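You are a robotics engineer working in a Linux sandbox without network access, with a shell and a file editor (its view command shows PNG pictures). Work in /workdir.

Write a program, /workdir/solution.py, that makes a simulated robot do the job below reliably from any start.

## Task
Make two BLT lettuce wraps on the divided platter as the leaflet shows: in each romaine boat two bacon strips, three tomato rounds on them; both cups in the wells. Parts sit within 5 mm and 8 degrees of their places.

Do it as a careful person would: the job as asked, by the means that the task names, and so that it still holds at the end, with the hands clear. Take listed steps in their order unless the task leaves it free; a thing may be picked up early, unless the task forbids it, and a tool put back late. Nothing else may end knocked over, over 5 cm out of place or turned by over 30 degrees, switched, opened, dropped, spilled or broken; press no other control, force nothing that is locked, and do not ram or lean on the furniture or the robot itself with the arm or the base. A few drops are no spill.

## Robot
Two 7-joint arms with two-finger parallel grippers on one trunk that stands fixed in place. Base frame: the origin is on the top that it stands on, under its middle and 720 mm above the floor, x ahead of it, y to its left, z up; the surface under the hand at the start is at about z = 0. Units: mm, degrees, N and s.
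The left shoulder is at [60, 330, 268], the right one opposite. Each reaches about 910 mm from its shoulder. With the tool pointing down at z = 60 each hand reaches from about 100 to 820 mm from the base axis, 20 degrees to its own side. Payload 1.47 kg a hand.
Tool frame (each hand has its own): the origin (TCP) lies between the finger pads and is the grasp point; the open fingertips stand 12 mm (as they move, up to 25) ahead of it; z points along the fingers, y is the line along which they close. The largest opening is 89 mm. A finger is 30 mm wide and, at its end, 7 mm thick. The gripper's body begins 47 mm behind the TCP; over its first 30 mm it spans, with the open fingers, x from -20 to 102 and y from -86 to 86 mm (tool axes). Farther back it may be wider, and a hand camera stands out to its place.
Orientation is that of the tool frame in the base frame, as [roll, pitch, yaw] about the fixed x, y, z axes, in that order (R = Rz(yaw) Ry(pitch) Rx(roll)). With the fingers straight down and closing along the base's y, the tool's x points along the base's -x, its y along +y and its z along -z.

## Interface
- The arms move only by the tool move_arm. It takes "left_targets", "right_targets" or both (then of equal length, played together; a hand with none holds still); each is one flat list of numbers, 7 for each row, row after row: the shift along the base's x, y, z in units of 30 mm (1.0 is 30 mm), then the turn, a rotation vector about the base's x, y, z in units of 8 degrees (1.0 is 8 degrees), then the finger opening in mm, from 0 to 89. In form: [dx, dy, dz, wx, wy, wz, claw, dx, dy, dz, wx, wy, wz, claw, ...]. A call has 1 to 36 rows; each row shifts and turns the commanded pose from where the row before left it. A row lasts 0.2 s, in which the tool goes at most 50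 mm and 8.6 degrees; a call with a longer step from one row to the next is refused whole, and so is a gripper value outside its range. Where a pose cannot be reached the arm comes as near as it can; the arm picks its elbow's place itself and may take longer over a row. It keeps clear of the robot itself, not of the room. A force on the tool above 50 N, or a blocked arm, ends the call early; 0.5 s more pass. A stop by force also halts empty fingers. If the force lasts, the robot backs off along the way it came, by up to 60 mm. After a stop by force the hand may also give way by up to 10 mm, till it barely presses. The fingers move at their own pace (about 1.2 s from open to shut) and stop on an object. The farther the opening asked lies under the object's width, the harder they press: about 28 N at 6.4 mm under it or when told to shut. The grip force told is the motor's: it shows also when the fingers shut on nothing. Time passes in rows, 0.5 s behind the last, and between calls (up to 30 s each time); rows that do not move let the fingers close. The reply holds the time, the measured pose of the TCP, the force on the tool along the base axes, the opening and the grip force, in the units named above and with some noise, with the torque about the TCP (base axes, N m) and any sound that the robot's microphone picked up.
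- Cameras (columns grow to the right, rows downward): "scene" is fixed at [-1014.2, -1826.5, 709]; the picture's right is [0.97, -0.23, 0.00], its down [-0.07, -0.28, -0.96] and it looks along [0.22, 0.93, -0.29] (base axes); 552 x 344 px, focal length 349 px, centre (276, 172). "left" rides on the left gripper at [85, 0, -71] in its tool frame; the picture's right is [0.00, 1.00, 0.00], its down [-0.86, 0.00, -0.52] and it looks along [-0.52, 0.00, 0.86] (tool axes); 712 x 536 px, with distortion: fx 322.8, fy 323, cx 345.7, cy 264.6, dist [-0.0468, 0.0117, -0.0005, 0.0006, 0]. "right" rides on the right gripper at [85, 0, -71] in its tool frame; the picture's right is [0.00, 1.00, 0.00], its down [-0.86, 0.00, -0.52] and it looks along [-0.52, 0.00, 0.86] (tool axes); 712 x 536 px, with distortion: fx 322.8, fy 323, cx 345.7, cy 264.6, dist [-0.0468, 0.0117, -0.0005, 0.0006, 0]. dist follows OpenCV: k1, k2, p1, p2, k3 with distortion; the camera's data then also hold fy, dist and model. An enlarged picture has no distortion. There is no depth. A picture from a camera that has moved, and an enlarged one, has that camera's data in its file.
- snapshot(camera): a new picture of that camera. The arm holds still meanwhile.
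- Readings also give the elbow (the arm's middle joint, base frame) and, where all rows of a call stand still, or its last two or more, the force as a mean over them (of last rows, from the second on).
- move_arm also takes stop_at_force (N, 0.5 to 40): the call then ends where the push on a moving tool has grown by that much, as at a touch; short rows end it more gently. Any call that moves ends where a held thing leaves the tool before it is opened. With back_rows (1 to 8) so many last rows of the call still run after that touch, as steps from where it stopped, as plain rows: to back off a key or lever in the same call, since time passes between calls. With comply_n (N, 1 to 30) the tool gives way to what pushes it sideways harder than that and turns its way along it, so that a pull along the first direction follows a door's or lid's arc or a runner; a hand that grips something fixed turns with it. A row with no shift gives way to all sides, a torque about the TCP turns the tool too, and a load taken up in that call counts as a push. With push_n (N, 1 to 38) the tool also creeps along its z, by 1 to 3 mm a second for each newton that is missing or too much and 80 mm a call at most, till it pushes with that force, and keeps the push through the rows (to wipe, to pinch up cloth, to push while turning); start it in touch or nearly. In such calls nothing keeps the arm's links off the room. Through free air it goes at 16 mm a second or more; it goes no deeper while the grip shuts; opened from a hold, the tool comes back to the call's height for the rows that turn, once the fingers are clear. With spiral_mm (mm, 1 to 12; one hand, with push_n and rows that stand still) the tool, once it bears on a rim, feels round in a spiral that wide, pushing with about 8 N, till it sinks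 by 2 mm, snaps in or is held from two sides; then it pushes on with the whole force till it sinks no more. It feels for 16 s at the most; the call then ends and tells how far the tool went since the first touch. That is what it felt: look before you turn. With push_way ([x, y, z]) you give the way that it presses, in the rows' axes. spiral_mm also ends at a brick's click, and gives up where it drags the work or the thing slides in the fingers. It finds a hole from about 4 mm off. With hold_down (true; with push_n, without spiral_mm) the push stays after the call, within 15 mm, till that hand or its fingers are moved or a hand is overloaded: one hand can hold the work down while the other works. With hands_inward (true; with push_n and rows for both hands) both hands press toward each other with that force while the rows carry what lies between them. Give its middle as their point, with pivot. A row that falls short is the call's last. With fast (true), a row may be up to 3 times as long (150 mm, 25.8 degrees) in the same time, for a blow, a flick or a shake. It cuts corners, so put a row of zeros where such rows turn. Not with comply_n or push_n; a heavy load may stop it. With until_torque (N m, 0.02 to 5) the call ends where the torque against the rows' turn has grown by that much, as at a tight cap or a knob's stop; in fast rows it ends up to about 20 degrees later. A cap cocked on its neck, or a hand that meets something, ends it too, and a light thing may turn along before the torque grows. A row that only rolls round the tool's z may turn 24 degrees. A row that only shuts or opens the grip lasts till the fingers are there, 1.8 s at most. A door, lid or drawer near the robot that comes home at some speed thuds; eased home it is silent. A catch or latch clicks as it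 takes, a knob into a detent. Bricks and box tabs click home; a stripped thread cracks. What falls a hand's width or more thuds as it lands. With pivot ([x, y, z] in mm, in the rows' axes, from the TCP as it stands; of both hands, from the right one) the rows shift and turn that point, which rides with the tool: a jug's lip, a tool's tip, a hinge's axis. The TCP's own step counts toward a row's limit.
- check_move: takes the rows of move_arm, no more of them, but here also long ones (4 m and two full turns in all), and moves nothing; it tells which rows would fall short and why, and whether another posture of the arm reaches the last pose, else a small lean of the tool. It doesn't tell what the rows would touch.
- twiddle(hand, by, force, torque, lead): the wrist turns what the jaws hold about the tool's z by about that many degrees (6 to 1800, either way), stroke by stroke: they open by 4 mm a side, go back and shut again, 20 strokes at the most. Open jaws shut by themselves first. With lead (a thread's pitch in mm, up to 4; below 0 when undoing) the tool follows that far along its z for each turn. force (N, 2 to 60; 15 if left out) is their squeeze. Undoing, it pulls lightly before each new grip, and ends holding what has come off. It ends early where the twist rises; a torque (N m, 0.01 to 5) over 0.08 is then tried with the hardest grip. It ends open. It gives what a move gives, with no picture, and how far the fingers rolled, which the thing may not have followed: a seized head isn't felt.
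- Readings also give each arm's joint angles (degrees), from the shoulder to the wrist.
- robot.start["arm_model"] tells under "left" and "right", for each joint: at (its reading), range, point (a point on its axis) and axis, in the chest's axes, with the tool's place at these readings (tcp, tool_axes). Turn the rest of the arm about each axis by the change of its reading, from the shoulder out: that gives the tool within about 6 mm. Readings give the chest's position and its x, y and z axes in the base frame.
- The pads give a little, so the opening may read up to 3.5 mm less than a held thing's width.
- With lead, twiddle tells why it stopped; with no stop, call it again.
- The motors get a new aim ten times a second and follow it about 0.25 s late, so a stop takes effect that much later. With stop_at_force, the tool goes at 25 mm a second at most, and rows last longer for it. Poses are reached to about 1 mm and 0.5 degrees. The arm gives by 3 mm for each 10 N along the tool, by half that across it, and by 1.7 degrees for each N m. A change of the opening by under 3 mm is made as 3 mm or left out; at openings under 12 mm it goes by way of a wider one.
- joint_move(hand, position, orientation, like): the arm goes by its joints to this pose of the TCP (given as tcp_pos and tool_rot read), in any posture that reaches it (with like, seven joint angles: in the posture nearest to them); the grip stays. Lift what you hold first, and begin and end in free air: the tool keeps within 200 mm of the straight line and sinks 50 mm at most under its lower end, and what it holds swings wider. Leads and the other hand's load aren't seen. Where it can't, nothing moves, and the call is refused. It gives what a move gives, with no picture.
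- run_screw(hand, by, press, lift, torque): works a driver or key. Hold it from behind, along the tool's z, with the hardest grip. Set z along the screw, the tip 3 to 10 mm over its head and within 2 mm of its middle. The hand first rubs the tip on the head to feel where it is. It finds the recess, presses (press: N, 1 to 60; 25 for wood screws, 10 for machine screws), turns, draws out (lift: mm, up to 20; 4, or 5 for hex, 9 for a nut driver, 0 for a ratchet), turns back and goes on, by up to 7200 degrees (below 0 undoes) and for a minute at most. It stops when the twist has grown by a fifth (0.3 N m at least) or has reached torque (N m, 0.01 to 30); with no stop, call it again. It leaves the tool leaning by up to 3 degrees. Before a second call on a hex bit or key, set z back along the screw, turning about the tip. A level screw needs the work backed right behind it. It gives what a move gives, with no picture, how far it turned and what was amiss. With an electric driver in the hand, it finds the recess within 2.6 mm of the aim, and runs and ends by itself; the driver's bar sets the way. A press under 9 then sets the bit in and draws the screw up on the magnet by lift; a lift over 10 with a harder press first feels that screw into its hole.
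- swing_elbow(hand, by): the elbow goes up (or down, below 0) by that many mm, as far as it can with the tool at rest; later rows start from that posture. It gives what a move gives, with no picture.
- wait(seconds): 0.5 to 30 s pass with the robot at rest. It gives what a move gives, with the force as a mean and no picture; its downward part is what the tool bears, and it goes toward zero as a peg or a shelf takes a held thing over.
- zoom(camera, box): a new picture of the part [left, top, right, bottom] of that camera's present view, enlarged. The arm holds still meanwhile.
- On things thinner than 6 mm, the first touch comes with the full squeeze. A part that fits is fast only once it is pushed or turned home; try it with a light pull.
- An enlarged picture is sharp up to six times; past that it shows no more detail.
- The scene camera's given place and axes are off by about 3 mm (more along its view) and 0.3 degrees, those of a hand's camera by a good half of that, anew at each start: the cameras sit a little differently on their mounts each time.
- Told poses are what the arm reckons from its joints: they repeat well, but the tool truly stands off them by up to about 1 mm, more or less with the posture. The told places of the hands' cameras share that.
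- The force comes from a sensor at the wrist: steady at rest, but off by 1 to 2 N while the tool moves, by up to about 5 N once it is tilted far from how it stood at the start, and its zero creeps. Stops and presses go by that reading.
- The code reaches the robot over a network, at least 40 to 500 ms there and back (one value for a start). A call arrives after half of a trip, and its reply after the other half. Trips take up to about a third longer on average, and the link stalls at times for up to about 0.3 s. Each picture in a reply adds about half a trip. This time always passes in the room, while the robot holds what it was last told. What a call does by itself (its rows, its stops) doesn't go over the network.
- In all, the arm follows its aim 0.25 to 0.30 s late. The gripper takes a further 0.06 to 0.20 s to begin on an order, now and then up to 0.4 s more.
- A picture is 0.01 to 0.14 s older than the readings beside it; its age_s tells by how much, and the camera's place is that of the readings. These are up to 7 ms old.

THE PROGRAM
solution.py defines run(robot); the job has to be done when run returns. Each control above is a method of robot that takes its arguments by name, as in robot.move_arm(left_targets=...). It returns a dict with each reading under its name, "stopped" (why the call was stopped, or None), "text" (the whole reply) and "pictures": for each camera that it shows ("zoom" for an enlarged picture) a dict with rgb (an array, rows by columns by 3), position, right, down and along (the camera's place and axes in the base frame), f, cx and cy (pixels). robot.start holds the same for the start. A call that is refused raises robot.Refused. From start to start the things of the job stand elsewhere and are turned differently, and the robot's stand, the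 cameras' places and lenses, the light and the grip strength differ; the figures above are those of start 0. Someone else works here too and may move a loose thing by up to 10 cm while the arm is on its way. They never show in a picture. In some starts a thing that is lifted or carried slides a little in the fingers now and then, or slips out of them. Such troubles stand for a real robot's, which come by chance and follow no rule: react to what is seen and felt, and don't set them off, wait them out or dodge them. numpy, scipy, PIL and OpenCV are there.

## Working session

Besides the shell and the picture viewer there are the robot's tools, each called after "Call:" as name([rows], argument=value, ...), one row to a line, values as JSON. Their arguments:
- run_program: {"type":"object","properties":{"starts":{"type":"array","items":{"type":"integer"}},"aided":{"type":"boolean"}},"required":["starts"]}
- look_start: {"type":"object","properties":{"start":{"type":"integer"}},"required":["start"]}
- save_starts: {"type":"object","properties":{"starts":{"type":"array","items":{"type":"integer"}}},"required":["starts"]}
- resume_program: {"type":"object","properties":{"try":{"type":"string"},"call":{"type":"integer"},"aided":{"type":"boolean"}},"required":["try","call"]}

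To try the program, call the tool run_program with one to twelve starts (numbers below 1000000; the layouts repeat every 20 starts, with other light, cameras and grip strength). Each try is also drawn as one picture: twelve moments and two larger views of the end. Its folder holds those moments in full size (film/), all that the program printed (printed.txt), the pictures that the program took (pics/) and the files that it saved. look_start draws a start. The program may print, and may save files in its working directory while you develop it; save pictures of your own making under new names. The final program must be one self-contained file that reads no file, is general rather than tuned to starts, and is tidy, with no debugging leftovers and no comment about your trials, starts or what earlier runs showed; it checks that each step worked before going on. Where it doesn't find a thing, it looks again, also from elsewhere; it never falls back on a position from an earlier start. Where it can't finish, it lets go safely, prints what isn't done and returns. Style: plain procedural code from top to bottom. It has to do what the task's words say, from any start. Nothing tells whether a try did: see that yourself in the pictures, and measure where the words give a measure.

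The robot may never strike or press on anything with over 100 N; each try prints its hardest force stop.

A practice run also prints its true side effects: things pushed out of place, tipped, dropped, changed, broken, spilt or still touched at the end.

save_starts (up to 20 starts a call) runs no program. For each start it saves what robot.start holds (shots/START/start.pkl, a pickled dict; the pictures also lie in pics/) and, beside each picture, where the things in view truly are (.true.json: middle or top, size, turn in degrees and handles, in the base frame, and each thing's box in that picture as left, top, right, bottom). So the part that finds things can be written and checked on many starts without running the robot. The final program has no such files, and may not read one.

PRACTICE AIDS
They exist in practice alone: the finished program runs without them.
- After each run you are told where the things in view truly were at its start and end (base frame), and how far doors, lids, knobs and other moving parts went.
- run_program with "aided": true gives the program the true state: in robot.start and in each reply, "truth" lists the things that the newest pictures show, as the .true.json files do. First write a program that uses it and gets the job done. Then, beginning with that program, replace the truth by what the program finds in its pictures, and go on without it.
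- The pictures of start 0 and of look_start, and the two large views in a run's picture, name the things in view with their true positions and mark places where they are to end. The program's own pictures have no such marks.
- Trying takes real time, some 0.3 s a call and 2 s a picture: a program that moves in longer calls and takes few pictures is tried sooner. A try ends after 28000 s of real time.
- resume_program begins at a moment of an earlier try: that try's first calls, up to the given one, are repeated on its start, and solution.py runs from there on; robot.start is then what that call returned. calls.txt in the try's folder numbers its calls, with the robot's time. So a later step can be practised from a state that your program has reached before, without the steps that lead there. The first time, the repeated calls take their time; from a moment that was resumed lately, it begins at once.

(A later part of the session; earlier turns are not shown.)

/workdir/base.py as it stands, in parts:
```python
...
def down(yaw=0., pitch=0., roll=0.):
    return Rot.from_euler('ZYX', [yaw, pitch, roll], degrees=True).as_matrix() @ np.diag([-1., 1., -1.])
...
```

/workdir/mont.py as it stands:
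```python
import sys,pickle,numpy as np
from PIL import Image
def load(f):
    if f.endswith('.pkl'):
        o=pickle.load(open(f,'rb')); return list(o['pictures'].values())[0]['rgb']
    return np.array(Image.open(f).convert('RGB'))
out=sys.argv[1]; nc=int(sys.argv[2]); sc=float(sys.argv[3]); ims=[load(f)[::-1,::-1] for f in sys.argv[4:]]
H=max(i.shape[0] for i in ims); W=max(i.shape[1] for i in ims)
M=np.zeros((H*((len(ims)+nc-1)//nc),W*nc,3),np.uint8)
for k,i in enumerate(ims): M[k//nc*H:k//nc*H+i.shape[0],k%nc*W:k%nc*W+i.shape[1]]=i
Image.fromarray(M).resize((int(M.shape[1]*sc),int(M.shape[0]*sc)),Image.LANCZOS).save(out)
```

Call:
run_program(starts=[40,41,42,43,44,45,46,48,50,51,57,58], aided=true)

```text
start 40: the program ran to its end; ended at 80 s after 48 calls; force stops 0; side effects: none; picture: runs/010_start40/film.png
truly, at the start (base frame, mm): romaine boat middle [350.0, 370.0, 20.0], turned -1.0 degrees; crisp bacon strip middle [320.0, -347.0, 18.0], turned -1.0 degrees; crisp bacon strip middle [382.0, -348.0, 18.0], turned -1.0 degrees; roma tomato round middle [196.0, -389.0, 12.0], turned 50.0 degrees; roma tomato round middle [260.0, -380.0, 12.0], turned -91.0 degrees; roma tomato round middle [258.0, -452.0, 12.0], turned -91.0 degrees; romaine boat middle [326.0, 189.0, 21.0], turned -91.0 degrees; crisp bacon strip middle [317.0, -487.0, 18.0], turned -1.0 degrees; crisp bacon strip middle [379.0, -488.0, 18.0], turned -1.0 degrees; roma tomato round middle [177.0, -463.0, 12.0], turned -76.0 degrees; roma tomato round middle [192.0, -301.0, 12.0], turned 27.0 degrees; roma tomato round middle [165.0, -527.0, 12.0], turned 79.0 degrees; pickle cup middle [255.0, 99.0, 25.0], turned 89.0 degrees; lettuce wrap leaflet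 middle [562.0, -72.0, 133.0], turned -91.0 degrees; divided platter middle [285.0, -100.0, 7.0], turned -90.0 degrees; green prep board middle [294.0, 218.0, 4.0], turned -91.0 degrees
truly, at the end (base frame, mm): romaine boat middle [350.0, 370.0, 20.0], turned -1.0 degrees; crisp bacon strip middle [320.0, -347.0, 18.0], turned -1.0 degrees; crisp bacon strip middle [382.0, -348.0, 18.0], turned -1.0 degrees; roma tomato round middle [196.0, -389.0, 12.0], turned 50.0 degrees; roma tomato round middle [260.0, -380.0, 12.0], turned -91.0 degrees; roma tomato round middle [258.0, -452.0, 12.0], turned -91.0 degrees; romaine boat middle [326.0, 189.0, 21.0], turned -91.0 degrees; crisp bacon strip middle [317.0, -487.0, 18.0], turned -1.0 degrees; crisp bacon strip middle [379.0, -488.0, 18.0], turned -1.0 degrees; roma tomato round middle [177.0, -463.0, 12.0], turned -76.0 degrees; roma tomato round middle [192.0, -301.0, 12.0], turned 27.0 degrees; roma tomato round middle [165.0, -527.0, 12.0], turned 79.0 degrees; pickle cup middle [255.0, 99.0, 25.0], turned 89.0 degrees; divided platter middle [285.0, -100.0, 7.0], turned -90.0 degrees; green prep board middle [294.0, 218.0, 4.0], turned -91.0 degrees; lettuce wrap leaflet middle [562.0, -72.0, 133.0], turned -91.0 degrees
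 7.4 [369.7, 310.5, 260.1] [-179.9, -11.9, -0.1] F [0.1, -0.2, -0.1] w 88.8 ff 0.0 [-10, -45, 12, 151, 10, 61, -5]
 44.9 [265.7, -99.8, 189.2] [179.9, -11.9, -180.0] F [0.1, -0.3, -0.2] w 88.8 ff 0.0 [22, 10, 40, 113, 4, 65, -120]
 79.0 [264.7, -100.0, 189.4] [179.9, -11.8, -180.0] F [-0.2, -0.4, -0.1] w 88.8 ff 0.1 [58, -23, -14, 144, 3, 66, -136]

start 41: the program ran to its end; ended at 67 s after 48 calls; force stops 0; side effects: none; picture: runs/010_start41/film.png
truly, at the start (base frame, mm): romaine boat middle [392.0, 418.0, 20.0], turned 107.0 degrees; crisp bacon strip middle [327.0, -295.0, 18.0], turned 0.0 degrees; crisp bacon strip middle [389.0, -295.0, 18.0], turned 0.0 degrees; roma tomato round middle [234.0, -235.0, 12.0], turned 95.0 degrees; roma tomato round middle [263.0, -384.0, 12.0], turned 127.0 degrees; roma tomato round middle [260.0, -456.0, 12.0], turned 145.0 degrees; romaine boat middle [388.0, 229.0, 21.0], turned 95.0 degrees; crisp bacon strip middle [327.0, -435.0, 18.0], turned 0.0 degrees; crisp bacon strip middle [389.0, -435.0, 18.0], turned 0.0 degrees; roma tomato round middle [194.0, -477.0, 12.0], turned 155.0 degrees; roma tomato round middle [199.0, -293.0, 12.0], turned -90.0 degrees; roma tomato round middle [164.0, -365.0, 11.0], turned 115.0 degrees; pickle cup middle [158.0, 203.0, 23.0], turned -178.0 degrees; lettuce wrap leaflet middle [555.0, -50.0, 133.0], turned -90.0 degrees; divided platter middle [285.0, -50.0, 7.0], turned -90.0 degrees; green prep board middle [300.0, 265.0, 4.0], turned -90.0 degrees
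truly, at the end (base frame, mm): crisp bacon strip middle [327.0, -295.0, 18.0], turned 0.0 degrees; crisp bacon strip middle [389.0, -295.0, 18.0], turned 0.0 degrees; roma tomato round middle [234.0, -235.0, 12.0], turned 95.0 degrees; roma tomato round middle [263.0, -384.0, 12.0], turned 127.0 degrees; roma tomato round middle [260.0, -456.0, 12.0], turned 145.0 degrees; romaine boat middle [388.0, 229.0, 21.0], turned 95.0 degrees; crisp bacon strip middle [327.0, -435.0, 18.0], turned 0.0 degrees; crisp bacon strip middle [389.0, -435.0, 18.0], turned 0.0 degrees; roma tomato round middle [194.0, -477.0, 12.0], turned 155.0 degrees; roma tomato round middle [199.0, -293.0, 12.0], turned -90.0 degrees; roma tomato round middle [164.0, -365.0, 11.0], turned 115.0 degrees; pickle cup middle [158.0, 203.0, 23.0], turned -178.0 degrees; divided platter middle [285.0, -50.0, 7.0], turned -90.0 degrees; green prep board middle [300.0, 265.0, 4.0], turned -90.0 degrees; lettuce wrap leaflet middle [555.0, -50.0, 133.0], turned -90.0 degrees; bacon rack board middle [295.0, -365.0, 8.0], turned -90.0 degrees
 5.0 [369.6, 309.5, 259.9] [-179.9, -11.8, -0.1] F [-0.3, -0.1, 0.3] w 88.8 ff 0.1 [-9, -44, 11, 151, 9, 61, -4]
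 37.0 [265.3, -50.2, 189.9] [179.9, -11.8, -179.8] F [-0.2, -0.5, 0.4] w 88.8 ff 0.0 [30, 0, 27, 123, 11, 64, -128]
 66.6 [265.7, -49.6, 190.5] [179.8, -12.2, -179.8] F [0.0, -0.2, 0.0] w 88.8 ff 0.1 [47, -15, 1, 138, 10, 65, -137]

start 42: the program ran to its end; ended at 64 s after 48 calls; force stops 0; side effects: none; picture: runs/010_start42/film.png
truly, at the start (base frame, mm): romaine boat middle [410.0, 376.0, 21.0], turned -70.0 degrees; crisp bacon strip middle [387.0, -290.0, 18.0], turned 1.0 degrees; crisp bacon strip middle [449.0, -290.0, 18.0], turned 1.0 degrees; roma tomato round middle [326.0, -306.0, 12.0], turned -72.0 degrees; roma tomato round middle [317.0, -367.0, 12.0], turned 83.0 degrees; romaine boat middle [382.0, 237.0, 21.0], turned -90.0 degrees; crisp bacon strip middle [388.0, -430.0, 18.0], turned 1.0 degrees; crisp bacon strip middle [450.0, -429.0, 18.0], turned 1.0 degrees; roma tomato round middle [329.0, -469.0, 12.0], turned -89.0 degrees; roma tomato round middle [223.0, -269.0, 11.0], turned -155.0 degrees; roma tomato round middle [215.0, -332.0, 9.0], turned -89.0 degrees; pickle cup middle [248.0, 173.0, 25.0], turned -90.0 degrees; lettuce wrap leaflet middle [609.0, -69.0, 133.0], turned -92.0 degrees; divided platter middle [335.0, -50.0, 7.0], turned -90.0 degrees; bacon rack board middle [356.0, -361.0, 8.0], turned -89.0 degrees; green prep board middle [350.0, 265.0, 4.0], turned -90.0 degrees
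truly, at the end (base frame, mm): romaine boat middle [410.0, 376.0, 21.0], turned -70.0 degrees; crisp bacon strip middle [387.0, -290.0, 18.0], turned 1.0 degrees; crisp bacon strip middle [449.0, -290.0, 18.0], turned 1.0 degrees; roma tomato round middle [326.0, -306.0, 12.0], turned -72.0 degrees; roma tomato round middle [317.0, -367.0, 12.0], turned 83.0 degrees; romaine boat middle [382.0, 237.0, 21.0], turned -90.0 degrees; crisp bacon strip middle [388.0, -430.0, 18.0], turned 1.0 degrees; crisp bacon strip middle [450.0, -429.0, 18.0], turned 1.0 degrees; roma tomato round middle [223.0, -269.0, 11.0], turned -155.0 degrees; roma tomato round middle [215.0, -332.0, 9.0], turned -89.0 degrees; pickle cup middle [248.0, 173.0, 25.0], turned -90.0 degrees; divided platter middle [335.0, -50.0, 7.0], turned -90.0 degrees; green prep board middle [350.0, 265.0, 4.0], turned -90.0 degrees; lettuce wrap leaflet middle [609.0, -69.0, 133.0], turned -92.0 degrees; bacon rack board middle [356.0, -361.0, 8.0], turned -89.0 degrees
 5.0 [369.7, 310.0, 260.3] [-179.9, -11.9, 0.2] F [-0.6, -0.5, -0.5] w 88.8 ff 0.0 [-9, -45, 11, 151, 9, 61, -4]
 34.7 [315.1, -50.2, 190.2] [-179.8, -12.3, -179.7] F [0.9, 0.7, 0.2] w 88.8 ff 0.2 [13, 7, 40, 116, 6, 66, -129]
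 63.5 [315.3, -49.5, 190.1] [179.9, -12.1, 179.8] F [-0.2, 0.0, 0.0] w 88.8 ff 0.1 [36, -8, 6, 131, 10, 66, -142]

start 43: the program ran to its end; ended at 66 s after 48 calls; force stops 0; side effects: none; picture: runs/010_start43/film.png
truly, at the start (base frame, mm): romaine boat middle [360.0, 418.0, 19.0], turned 74.0 degrees; crisp bacon strip middle [377.0, -295.0, 18.0], turned 0.0 degrees; crisp bacon strip middle [439.0, -295.0, 18.0], turned 0.0 degrees; roma tomato round middle [319.0, -271.0, 12.0], turned 171.0 degrees; roma tomato round middle [248.0, -317.0, 12.0], turned 71.0 degrees; roma tomato round middle [317.0, -401.0, 12.0], turned -90.0 degrees; romaine boat middle [384.0, 235.0, 21.0], turned -90.0 degrees; crisp bacon strip middle [377.0, -435.0, 18.0], turned 0.0 degrees; crisp bacon strip middle [439.0, -435.0, 18.0], turned 0.0 degrees; roma tomato round middle [317.0, -473.0, 12.0], turned -90.0 degrees; roma tomato round middle [219.0, -239.0, 12.0], turned 159.0 degrees; roma tomato round middle [241.0, -452.0, 12.0], turned -41.0 degrees; special sauce cup middle [251.0, 297.0, 25.0], turned -90.0 degrees; pickle cup middle [224.0, 176.0, 25.0], turned 149.0 degrees; green prep board middle [353.0, 263.0, 4.0], turned -90.0 degrees; divided platter middle [335.0, -50.0, 7.0], turned -90.0 degrees
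truly, at the end (base frame, mm): romaine boat middle [360.0, 418.0, 19.0], turned 74.0 degrees; crisp bacon strip middle [377.0, -295.0, 18.0], turned 0.0 degrees; crisp bacon strip middle [439.0, -295.0, 18.0], turned 0.0 degrees; roma tomato round middle [319.0, -271.0, 12.0], turned 171.0 degrees; roma tomato round middle [248.0, -317.0, 12.0], turned 71.0 degrees; roma tomato round middle [317.0, -401.0, 12.0], turned -90.0 degrees; romaine boat middle [384.0, 235.0, 21.0], turned -90.0 degrees; crisp bacon strip middle [377.0, -435.0, 18.0], turned 0.0 degrees; crisp bacon strip middle [439.0, -435.0, 18.0], turned 0.0 degrees; roma tomato round middle [219.0, -239.0, 12.0], turned 159.0 degrees; special sauce cup middle [251.0, 297.0, 25.0], turned -90.0 degrees; pickle cup middle [224.0, 176.0, 25.0], turned 149.0 degrees; divided platter middle [335.0, -50.0, 7.0], turned -90.0 degrees; green prep board middle [353.0, 263.0, 4.0], turned -90.0 degrees; lettuce wrap leaflet middle [605.0, -50.0, 133.0], turned -90.0 degrees; bacon rack board middle [345.0, -365.0, 8.0], turned -90.0 degrees
 5.5 [370.4, 310.2, 260.0] [-179.9, -12.3, -0.1] F [-0.5, -0.4, -0.1] w 88.8 ff 0.0 [-9, -45, 11, 152, 9, 61, -4]
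 38.3 [314.8, -49.8, 189.6] [-179.8, -11.8, 179.6] F [0.2, 0.0, 0.1] w 88.8 ff 0.1 [17, 6, 36, 116, 6, 66, -130]
 65.3 [315.1, -49.1, 191.1] [180.0, -12.0, 179.6] F [0.5, -0.3, -0.4] w 88.8 ff 0.1 [32, -8, 11, 131, 10, 66, -142]

start 44: the program ran to its end; ended at 60 s after 48 calls; force stops 0; side effects: none; picture: runs/010_start44/film.png
truly, at the start (base frame, mm): romaine boat middle [355.0, 377.0, 21.0], turned -87.0 degrees; crisp bacon strip middle [376.0, -287.0, 18.0], turned 1.0 degrees; crisp bacon strip middle [438.0, -286.0, 18.0], turned 1.0 degrees; roma tomato round middle [324.0, -361.0, 12.0], turned 151.0 degrees; roma tomato round middle [212.0, -424.0, 10.0], turned -89.0 degrees; romaine boat middle [418.0, 266.0, 21.0], turned 88.0 degrees; crisp bacon strip middle [378.0, -427.0, 18.0], turned 1.0 degrees; crisp bacon strip middle [440.0, -426.0, 18.0], turned 1.0 degrees; roma tomato round middle [319.0, -466.0, 12.0], turned -89.0 degrees; roma tomato round middle [210.0, -265.0, 10.0], turned -89.0 degrees; roma tomato round middle [203.0, -353.0, 9.0], turned 26.0 degrees; special sauce cup middle [225.0, 309.0, 25.0], turned -87.0 degrees; pickle cup middle [245.0, 207.0, 25.0], turned -74.0 degrees; lettuce wrap leaflet middle [599.0, -48.0, 133.0], turned -86.0 degrees; divided platter middle [335.0, -50.0, 7.0], turned -90.0 degrees; green prep board middle [329.0, 282.0, 4.0], turned -87.0 degrees
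truly, at the end (base frame, mm): crisp bacon strip middle [376.0, -287.0, 18.0], turned 1.0 degrees; crisp bacon strip middle [438.0, -286.0, 18.0], turned 1.0 degrees; roma tomato round middle [272.0, -251.0, 12.0], turned 30.0 degrees; roma tomato round middle [324.0, -361.0, 12.0], turned 151.0 degrees; roma tomato round middle [212.0, -424.0, 10.0], turned -89.0 degrees; romaine boat middle [418.0, 266.0, 21.0], turned 88.0 degrees; crisp bacon strip middle [378.0, -427.0, 18.0], turned 1.0 degrees; crisp bacon strip middle [440.0, -426.0, 18.0], turned 1.0 degrees; roma tomato round middle [319.0, -466.0, 12.0], turned -89.0 degrees; roma tomato round middle [210.0, -265.0, 10.0], turned -89.0 degrees; roma tomato round middle [203.0, -353.0, 9.0], turned 26.0 degrees; special sauce cup middle [225.0, 309.0, 25.0], turned -87.0 degrees; pickle cup middle [245.0, 207.0, 25.0], turned -74.0 degrees; divided platter middle [335.0, -50.0, 7.0], turned -90.0 degrees; green prep board middle [329.0, 282.0, 4.0], turned -87.0 degrees; lettuce wrap leaflet middle [599.0, -48.0, 133.0], turned -86.0 degrees
 6.8 [370.0, 309.9, 260.3] [180.0, -11.8, -0.1] F [0.1, 0.3, 0.1] w 88.7 ff 0.0 [-9, -44, 11, 151, 9, 61, -4]
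 35.5 [315.3, -49.8, 189.9] [-179.8, -11.9, 179.9] F [0.2, 0.5, 0.1] w 88.7 ff 0.0 [14, 7, 39, 116, 6, 66, -130]
 59.7 [314.7, -49.4, 190.1] [179.9, -12.1, -179.5] F [0.4, 0.2, 0.2] w 88.7 ff 0.0 [36, -8, 7, 131, 10, 66, -142]

start 45: the program ran to its end; ended at 61 s after 48 calls; force stops 0; side effects: none; picture: runs/010_start45/film.png
truly, at the start (base frame, mm): romaine boat middle [411.0, 424.0, 20.0], turned 178.0 degrees; crisp bacon strip middle [377.0, -295.0, 18.0], turned 0.0 degrees; crisp bacon strip middle [439.0, -295.0, 18.0], turned 0.0 degrees; roma tomato round middle [317.0, -257.0, 12.0], turned -90.0 degrees; roma tomato round middle [317.0, -329.0, 12.0], turned -90.0 degrees; roma tomato round middle [318.0, -471.0, 12.0], turned -163.0 degrees; romaine boat middle [382.0, 237.0, 21.0], turned -90.0 degrees; crisp bacon strip middle [377.0, -435.0, 18.0], turned 0.0 degrees; crisp bacon strip middle [439.0, -435.0, 18.0], turned 0.0 degrees; roma tomato round middle [251.0, -435.0, 12.0], turned 76.0 degrees; roma tomato round middle [227.0, -238.0, 12.0], turned -107.0 degrees; roma tomato round middle [256.0, -305.0, 12.0], turned -148.0 degrees; special sauce cup middle [248.0, 298.0, 25.0], turned -90.0 degrees; pickle cup middle [208.0, 178.0, 23.0], turned -156.0 degrees; green prep board middle [350.0, 265.0, 4.0], turned -90.0 degrees; divided platter middle [335.0, -50.0, 7.0], turned -90.0 degrees
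truly, at the end (base frame, mm): romaine boat middle [411.0, 424.0, 20.0], turned 178.0 degrees; crisp bacon strip middle [377.0, -295.0, 18.0], turned 0.0 degrees; crisp bacon strip middle [439.0, -295.0, 18.0], turned 0.0 degrees; roma tomato round middle [317.0, -257.0, 12.0], turned -90.0 degrees; roma tomato round middle [317.0, -329.0, 12.0], turned -90.0 degrees; romaine boat middle [382.0, 237.0, 21.0], turned -90.0 degrees; crisp bacon strip middle [377.0, -435.0, 18.0], turned 0.0 degrees; crisp bacon strip middle [439.0, -435.0, 18.0], turned 0.0 degrees; roma tomato round middle [227.0, -238.0, 12.0], turned -107.0 degrees; roma tomato round middle [256.0, -305.0, 12.0], turned -148.0 degrees; pickle cup middle [208.0, 178.0, 23.0], turned -156.0 degrees; divided platter middle [335.0, -50.0, 7.0], turned -90.0 degrees; green prep board middle [350.0, 265.0, 4.0], turned -90.0 degrees; lettuce wrap leaflet middle [604.0, -86.0, 133.0], turned -91.0 degrees; bacon rack board middle [345.0, -365.0, 8.0], turned -90.0 degrees
 5.3 [369.8, 309.9, 259.6] [180.0, -11.9, 0.0] F [0.0, -0.2, 0.1] w 88.8 ff 0.1 [-10, -45, 11, 151, 9, 61, -4]
 36.0 [314.8, -49.7, 189.8] [179.9, -12.1, -179.9] F [-0.4, 0.7, 0.1] w 88.8 ff 0.1 [12, 7, 41, 116, 5, 66, -129]
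 60.6 [316.0, -49.9, 190.1] [-179.8, -12.0, -180.0] F [0.7, -0.4, -0.7] w 88.8 ff 0.1 [34, -8, 8, 131, 10, 66, -142]

start 46: the program ran to its end; ended at 62 s after 48 calls; force stops 0; side effects: none; picture: runs/010_start46/film.png
truly, at the start (base frame, mm): romaine boat middle [459.0, 278.0, 21.0], turned -74.0 degrees; crisp bacon strip middle [369.0, -396.0, 18.0], turned -1.0 degrees; crisp bacon strip middle [431.0, -397.0, 18.0], turned -1.0 degrees; roma tomato round middle [310.0, -357.0, 12.0], turned -91.0 degrees; roma tomato round middle [309.0, -429.0, 12.0], turned -91.0 degrees; roma tomato round middle [308.0, -501.0, 12.0], turned -91.0 degrees; romaine boat middle [367.0, 128.0, 21.0], turned -90.0 degrees; crisp bacon strip middle [367.0, -536.0, 18.0], turned -1.0 degrees; crisp bacon strip middle [429.0, -537.0, 18.0], turned -1.0 degrees; roma tomato round middle [260.0, -569.0, 12.0], turned -56.0 degrees; roma tomato round middle [241.0, -392.0, 12.0], turned -91.0 degrees; roma tomato round middle [240.0, -463.0, 12.0], turned -91.0 degrees; pickle cup middle [213.0, 61.0, 25.0], turned 58.0 degrees; lettuce wrap leaflet middle [604.0, -198.0, 133.0], turned -88.0 degrees; divided platter middle [335.0, -150.0, 7.0], turned -90.0 degrees; bacon rack board middle [336.0, -465.0, 8.0], turned -91.0 degrees
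truly, at the end (base frame, mm): romaine boat middle [459.0, 278.0, 21.0], turned -74.0 degrees; crisp bacon strip middle [369.0, -396.0, 18.0], turned -1.0 degrees; crisp bacon strip middle [431.0, -397.0, 18.0], turned -1.0 degrees; roma tomato round middle [310.0, -357.0, 12.0], turned -91.0 degrees; roma tomato round middle [309.0, -429.0, 12.0], turned -91.0 degrees; roma tomato round middle [308.0, -501.0, 12.0], turned -91.0 degrees; romaine boat middle [367.0, 128.0, 21.0], turned -90.0 degrees; crisp bacon strip middle [367.0, -536.0, 18.0], turned -1.0 degrees; crisp bacon strip middle [429.0, -537.0, 18.0], turned -1.0 degrees; roma tomato round middle [260.0, -569.0, 12.0], turned -56.0 degrees; roma tomato round middle [241.0, -392.0, 12.0], turned -91.0 degrees; roma tomato round middle [240.0, -463.0, 12.0], turned -91.0 degrees; pickle cup middle [213.0, 61.0, 25.0], turned 58.0 degrees; divided platter middle [335.0, -150.0, 7.0], turned -90.0 degrees; lettuce wrap leaflet middle [604.0, -198.0, 133.0], turned -88.0 degrees; green prep board middle [335.0, 156.0, 4.0], turned -90.0 degrees
 7.8 [369.8, 309.4, 260.1] [179.9, -11.9, -0.3] F [0.2, -0.2, 0.1] w 88.8 ff 0.0 [-9, -45, 11, 151, 9, 61, -4]
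 37.2 [315.3, -150.1, 190.1] [-179.9, -12.4, -179.8] F [0.8, -0.2, 0.0] w 88.8 ff 0.1 [1, 58, 85, 93, -45, 84, -90]
 61.7 [315.1, -150.2, 189.7] [180.0, -11.8, -179.9] F [0.2, 0.1, 0.0] w 88.8 ff 0.0 [46, -21, -14, 142, 2, 68, -147]

start 48: the program ran to its end; ended at 81 s after 48 calls; force stops 0; side effects: none; picture: runs/010_start48/film.png
truly, at the start (base frame, mm): romaine boat middle [426.0, 424.0, 18.0], turned 91.0 degrees; crisp bacon strip middle [357.0, -312.0, 18.0], turned -10.0 degrees; crisp bacon strip middle [418.0, -323.0, 18.0], turned -10.0 degrees; roma tomato round middle [305.0, -264.0, 12.0], turned -100.0 degrees; roma tomato round middle [292.0, -335.0, 12.0], turned -100.0 degrees; roma tomato round middle [206.0, -459.0, 12.0], turned 169.0 degrees; romaine boat middle [382.0, 237.0, 21.0], turned -90.0 degrees; crisp bacon strip middle [333.0, -450.0, 18.0], turned -10.0 degrees; crisp bacon strip middle [394.0, -460.0, 18.0], turned -10.0 degrees; roma tomato round middle [267.0, -477.0, 12.0], turned -100.0 degrees; special sauce cup middle [248.0, 298.0, 25.0], turned -90.0 degrees; pickle cup middle [251.0, 144.0, 25.0], turned -106.0 degrees; lettuce wrap leaflet middle [591.0, -164.0, 133.0], turned -91.0 degrees; divided platter middle [335.0, -50.0, 7.0], turned -90.0 degrees; green prep board middle [350.0, 265.0, 4.0], turned -90.0 degrees; bacon rack board middle [313.0, -375.0, 8.0], turned -100.0 degrees
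truly, at the end (base frame, mm): romaine boat middle [426.0, 424.0, 18.0], turned 91.0 degrees; crisp bacon strip middle [357.0, -312.0, 18.0], turned -10.0 degrees; crisp bacon strip middle [418.0, -323.0, 18.0], turned -10.0 degrees; roma tomato round middle [305.0, -264.0, 12.0], turned -100.0 degrees; roma tomato round middle [292.0, -335.0, 12.0], turned -100.0 degrees; roma tomato round middle [206.0, -459.0, 12.0], turned 169.0 degrees; romaine boat middle [382.0, 237.0, 21.0], turned -90.0 degrees; crisp bacon strip middle [333.0, -450.0, 18.0], turned -10.0 degrees; crisp bacon strip middle [394.0, -460.0, 18.0], turned -10.0 degrees; roma tomato round middle [267.0, -477.0, 12.0], turned -100.0 degrees; roma tomato round middle [229.0, -273.0, 12.0], turned 73.0 degrees; special sauce cup middle [248.0, 298.0, 25.0], turned -90.0 degrees; pickle cup middle [251.0, 144.0, 25.0], turned -106.0 degrees; divided platter middle [335.0, -50.0, 7.0], turned -90.0 degrees; green prep board middle [350.0, 265.0, 4.0], turned -90.0 degrees; lettuce wrap leaflet middle [591.0, -164.0, 133.0], turned -91.0 degrees
 5.4 [369.9, 309.8, 260.0] [179.9, -11.7, -0.1] F [0.0, 0.0, 0.2] w 88.8 ff 0.0 [-9, -44, 11, 151, 9, 61, -4]
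 47.4 [314.5, -50.2, 189.5] [-179.7, -12.3, 179.7] F [0.0, 0.0, 0.3] w 88.8 ff 0.0 [16, 7, 36, 116, 6, 66, -130]
 79.9 [315.3, -49.0, 190.2] [-179.9, -11.9, 179.9] F [-0.4, -0.1, 0.2] w 88.8 ff 0.1 [38, -8, 5, 131, 9, 66, -142]

start 50: the program ran to its end; ended at 69 s after 48 calls; force stops 0; side effects: none; picture: runs/010_start50/film.png
truly, at the start (base frame, mm): romaine boat middle [398.0, 406.0, 20.0], turned 80.0 degrees; crisp bacon strip middle [370.0, -331.0, 18.0], turned -6.0 degrees; crisp bacon strip middle [431.0, -337.0, 18.0], turned -6.0 degrees; roma tomato round middle [314.0, -286.0, 12.0], turned -96.0 degrees; roma tomato round middle [307.0, -358.0, 12.0], turned -96.0 degrees; roma tomato round middle [299.0, -430.0, 12.0], turned -96.0 degrees; romaine boat middle [380.0, 230.0, 21.0], turned -89.0 degrees; crisp bacon strip middle [355.0, -470.0, 18.0], turned -6.0 degrees; crisp bacon strip middle [416.0, -477.0, 18.0], turned -6.0 degrees; green prep board middle [347.0, 258.0, 4.0], turned -89.0 degrees; lettuce wrap leaflet middle [609.0, -57.0, 133.0], turned -92.0 degrees; divided platter middle [335.0, -50.0, 7.0], turned -90.0 degrees; bacon rack board middle [330.0, -397.0, 8.0], turned -96.0 degrees
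truly, at the end (base frame, mm): romaine boat middle [398.0, 406.0, 20.0], turned 80.0 degrees; crisp bacon strip middle [370.0, -331.0, 18.0], turned -6.0 degrees; crisp bacon strip middle [431.0, -337.0, 18.0], turned -6.0 degrees; roma tomato round middle [314.0, -286.0, 12.0], turned -96.0 degrees; roma tomato round middle [307.0, -358.0, 12.0], turned -96.0 degrees; romaine boat middle [380.0, 230.0, 21.0], turned -89.0 degrees; crisp bacon strip middle [355.0, -470.0, 18.0], turned -6.0 degrees; crisp bacon strip middle [416.0, -477.0, 18.0], turned -6.0 degrees; roma tomato round middle [244.0, -298.0, 12.0], turned -117.0 degrees; pickle cup middle [202.0, 168.0, 22.0], turned -143.0 degrees; divided platter middle [335.0, -50.0, 7.0], turned -90.0 degrees; green prep board middle [347.0, 258.0, 4.0], turned -89.0 degrees; lettuce wrap leaflet middle [609.0, -57.0, 133.0], turned -92.0 degrees; bacon rack board middle [330.0, -397.0, 8.0], turned -96.0 degrees; divider middle [448.0, 3.0, -193.0], turned -90.0 degrees; cutlery board middle [435.0, -50.0, -220.0], turned -90.0 degrees
 5.5 [369.6, 310.1, 260.5] [-180.0, -11.9, 0.1] F [-0.1, 0.2, 0.1] w 88.8 ff 0.1 [-10, -45, 11, 151, 9, 61, -4]
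 38.4 [314.7, -49.3, 189.7] [179.8, -12.1, -180.0] F [0.5, 0.1, 0.1] w 88.8 ff 0.0 [17, 7, 36, 116, 6, 66, -130]
 69.0 [315.3, -50.2, 189.6] [179.8, -12.0, -179.8] F [0.5, -0.1, 0.1] w 88.8 ff 0.1 [38, -8, 4, 131, 10, 66, -142]

start 51: the program ran to its end; ended at 63 s after 48 calls; force stops 0; side effects: none; picture: runs/010_start51/film.png
truly, at the start (base frame, mm): romaine boat middle [321.0, 414.0, 20.0], turned -96.0 degrees; crisp bacon strip middle [377.0, -295.0, 18.0], turned 0.0 degrees; crisp bacon strip middle [439.0, -295.0, 18.0], turned 0.0 degrees; roma tomato round middle [307.0, -239.0, 12.0], turned 76.0 degrees; roma tomato round middle [288.0, -302.0, 12.0], turned -95.0 degrees; roma tomato round middle [288.0, -405.0, 12.0], turned -92.0 degrees; romaine boat middle [352.0, 235.0, 21.0], turned -88.0 degrees; crisp bacon strip middle [377.0, -435.0, 18.0], turned 0.0 degrees; crisp bacon strip middle [439.0, -435.0, 18.0], turned 0.0 degrees; roma tomato round middle [317.0, -473.0, 12.0], turned -90.0 degrees; roma tomato round middle [214.0, -299.0, 11.0], turned -16.0 degrees; roma tomato round middle [206.0, -411.0, 9.0], turned -1.0 degrees; pickle cup middle [221.0, 166.0, 25.0], turned -88.0 degrees; green prep board middle [319.0, 262.0, 4.0], turned -88.0 degrees; divided platter middle [335.0, -50.0, 7.0], turned -90.0 degrees; lettuce wrap leaflet middle [606.0, 42.0, 133.0], turned -87.0 degrees
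truly, at the end (base frame, mm): romaine boat middle [321.0, 414.0, 20.0], turned -96.0 degrees; crisp bacon strip middle [377.0, -295.0, 18.0], turned 0.0 degrees; crisp bacon strip middle [439.0, -295.0, 18.0], turned 0.0 degrees; roma tomato round middle [307.0, -239.0, 12.0], turned 76.0 degrees; roma tomato round middle [288.0, -302.0, 12.0], turned -95.0 degrees; roma tomato round middle [288.0, -405.0, 12.0], turned -92.0 degrees; romaine boat middle [352.0, 235.0, 21.0], turned -88.0 degrees; crisp bacon strip middle [377.0, -435.0, 18.0], turned 0.0 degrees; crisp bacon strip middle [439.0, -435.0, 18.0], turned 0.0 degrees; roma tomato round middle [317.0, -473.0, 12.0], turned -90.0 degrees; roma tomato round middle [214.0, -299.0, 11.0], turned -16.0 degrees; roma tomato round middle [206.0, -411.0, 9.0], turned -1.0 degrees; pickle cup middle [221.0, 166.0, 25.0], turned -88.0 degrees; divided platter middle [335.0, -50.0, 7.0], turned -90.0 degrees; green prep board middle [319.0, 262.0, 4.0], turned -88.0 degrees; lettuce wrap leaflet middle [606.0, 42.0, 133.0], turned -87.0 degrees
 4.8 [370.3, 310.3, 260.0] [179.9, -12.1, 0.2] F [0.1, -0.1, 0.1] w 88.8 ff 0.1 [-9, -45, 11, 151, 9, 61, -4]
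 36.4 [315.5, -49.8, 190.1] [180.0, -12.0, 179.5] F [-0.3, 0.3, 0.0] w 88.8 ff 0.0 [15, 7, 38, 116, 6, 66, -130]
 62.7 [315.8, -49.7, 190.3] [-180.0, -12.1, 179.8] F [0.3, 0.2, 0.4] w 88.8 ff 0.1 [38, -8, 5, 131, 10, 66, -142]

start 57: the program ran to its end; ended at 63 s after 48 calls; force stops 0; side effects: none; picture: runs/010_start57/film.png
truly, at the start (base frame, mm): romaine boat middle [395.0, 360.0, 20.0], turned 121.0 degrees; crisp bacon strip middle [327.0, -345.0, 18.0], turned 0.0 degrees; crisp bacon strip middle [389.0, -345.0, 18.0], turned 0.0 degrees; roma tomato round middle [172.0, -514.0, 12.0], turned -106.0 degrees; roma tomato round middle [269.0, -415.0, 12.0], turned -27.0 degrees; romaine boat middle [332.0, 180.0, 21.0], turned -89.0 degrees; crisp bacon strip middle [327.0, -485.0, 18.0], turned 0.0 degrees; crisp bacon strip middle [389.0, -485.0, 18.0], turned 0.0 degrees; roma tomato round middle [242.0, -529.0, 12.0], turned 20.0 degrees; roma tomato round middle [258.0, -341.0, 12.0], turned -90.0 degrees; special sauce cup middle [179.0, 192.0, 25.0], turned -117.0 degrees; pickle cup middle [199.0, 114.0, 25.0], turned -89.0 degrees; lettuce wrap leaflet middle [560.0, -148.0, 133.0], turned -91.0 degrees; green prep board middle [300.0, 208.0, 4.0], turned -89.0 degrees; divided platter middle [285.0, -100.0, 7.0], turned -90.0 degrees; bacon rack board middle [295.0, -415.0, 8.0], turned -90.0 degrees
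truly, at the end (base frame, mm): romaine boat middle [395.0, 360.0, 20.0], turned 121.0 degrees; crisp bacon strip middle [327.0, -345.0, 18.0], turned 0.0 degrees; crisp bacon strip middle [389.0, -345.0, 18.0], turned 0.0 degrees; roma tomato round middle [203.0, -286.0, 12.0], turned 10.0 degrees; roma tomato round middle [172.0, -514.0, 12.0], turned -106.0 degrees; roma tomato round middle [269.0, -415.0, 12.0], turned -27.0 degrees; romaine boat middle [332.0, 180.0, 21.0], turned -89.0 degrees; crisp bacon strip middle [327.0, -485.0, 18.0], turned 0.0 degrees; crisp bacon strip middle [389.0, -485.0, 18.0], turned 0.0 degrees; roma tomato round middle [242.0, -529.0, 12.0], turned 20.0 degrees; roma tomato round middle [258.0, -341.0, 12.0], turned -90.0 degrees; roma tomato round middle [193.0, -361.0, 12.0], turned 65.0 degrees; special sauce cup middle [179.0, 192.0, 25.0], turned -117.0 degrees; pickle cup middle [199.0, 114.0, 25.0], turned -89.0 degrees; divided platter middle [285.0, -100.0, 7.0], turned -90.0 degrees; green prep board middle [300.0, 208.0, 4.0], turned -89.0 degrees
 5.8 [370.1, 309.6, 259.9] [-180.0, -12.2, 0.2] F [0.0, -0.1, 0.0] w 88.8 ff 0.0 [-10, -45, 12, 152, 9, 61, -4]
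 34.4 [264.0, -100.6, 190.3] [179.8, -11.9, 179.9] F [-0.3, 0.0, 0.1] w 88.8 ff 0.1 [13, 12, 50, 113, 2, 65, -118]
 62.8 [264.9, -100.2, 189.8] [179.9, -11.7, 180.0] F [0.2, -0.1, -0.3] w 88.8 ff 0.2 [59, -23, -15, 144, 3, 66, -136]

start 58: the program ran to its end; ended at 73 s after 48 calls; force stops 0; side effects: none; picture: runs/010_start58/film.png
truly, at the start (base frame, mm): romaine boat middle [408.0, 407.0, 21.0], turned -74.0 degrees; crisp bacon strip middle [391.0, -297.0, 18.0], turned 1.0 degrees; roma tomato round middle [163.0, -377.0, 10.0], turned 38.0 degrees; romaine boat middle [316.0, 243.0, 21.0], turned -93.0 degrees; crisp bacon strip middle [332.0, -438.0, 18.0], turned 1.0 degrees; crisp bacon strip middle [394.0, -437.0, 18.0], turned 1.0 degrees; special sauce cup middle [168.0, 304.0, 25.0], turned 173.0 degrees; green prep board middle [285.0, 272.0, 4.0], turned -93.0 degrees; lettuce wrap leaflet middle [553.0, -61.0, 133.0], turned -92.0 degrees; bacon rack board middle [299.0, -369.0, 8.0], turned -89.0 degrees; divided platter middle [285.0, -50.0, 7.0], turned -90.0 degrees
truly, at the end (base frame, mm): romaine boat middle [408.0, 407.0, 21.0], turned -74.0 degrees; crisp bacon strip middle [329.0, -298.0, 18.0], turned 1.0 degrees; crisp bacon strip middle [391.0, -297.0, 18.0], turned 1.0 degrees; roma tomato round middle [269.0, -262.0, 12.0], turned -89.0 degrees; roma tomato round middle [163.0, -377.0, 10.0], turned 38.0 degrees; roma tomato round middle [253.0, -351.0, 12.0], turned 93.0 degrees; romaine boat middle [316.0, 243.0, 21.0], turned -93.0 degrees; crisp bacon strip middle [332.0, -438.0, 18.0], turned 1.0 degrees; crisp bacon strip middle [394.0, -437.0, 18.0], turned 1.0 degrees; roma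 tomato round middle [201.0, -299.0, 12.0], turned -89.0 degrees; special sauce cup middle [168.0, 304.0, 25.0], turned 173.0 degrees; pickle cup middle [179.0, 185.0, 25.0], turned -93.0 degrees; divided platter middle [285.0, -50.0, 7.0], turned -90.0 degrees; green prep board middle [285.0, 272.0, 4.0], turned -93.0 degrees; lettuce wrap leaflet middle [553.0, -61.0, 133.0], turned -92.0 degrees; bacon rack board middle [299.0, -369.0, 8.0], turned -89.0 degrees
 4.9 [370.1, 310.3, 260.3] [-180.0, -11.8, 0.0] F [-0.4, -0.3, 0.0] w 88.8 ff 0.1 [-9, -44, 11, 151, 9, 61, -4]
 41.0 [264.9, -50.0, 189.9] [179.9, -12.1, 180.0] F [-0.4, 0.2, -0.4] w 88.8 ff 0.1 [29, 0, 28, 122, 11, 64, -129]
 72.8 [264.2, -50.6, 190.6] [179.9, -12.0, -180.0] F [0.6, -0.1, -0.2] w 88.8 ff 0.1 [48, -15, 0, 138, 10, 65, -136]
```

```bash
cd /workdir
python3 mont.py v/a.png 4 0.55 $(for s in 40 41 42 43 44 45 46 48 50 51 57 58; do echo runs/010_start$s/ovL.pkl runs/010_start$s/ovR.pkl; done)
```

```text
(no output)
```

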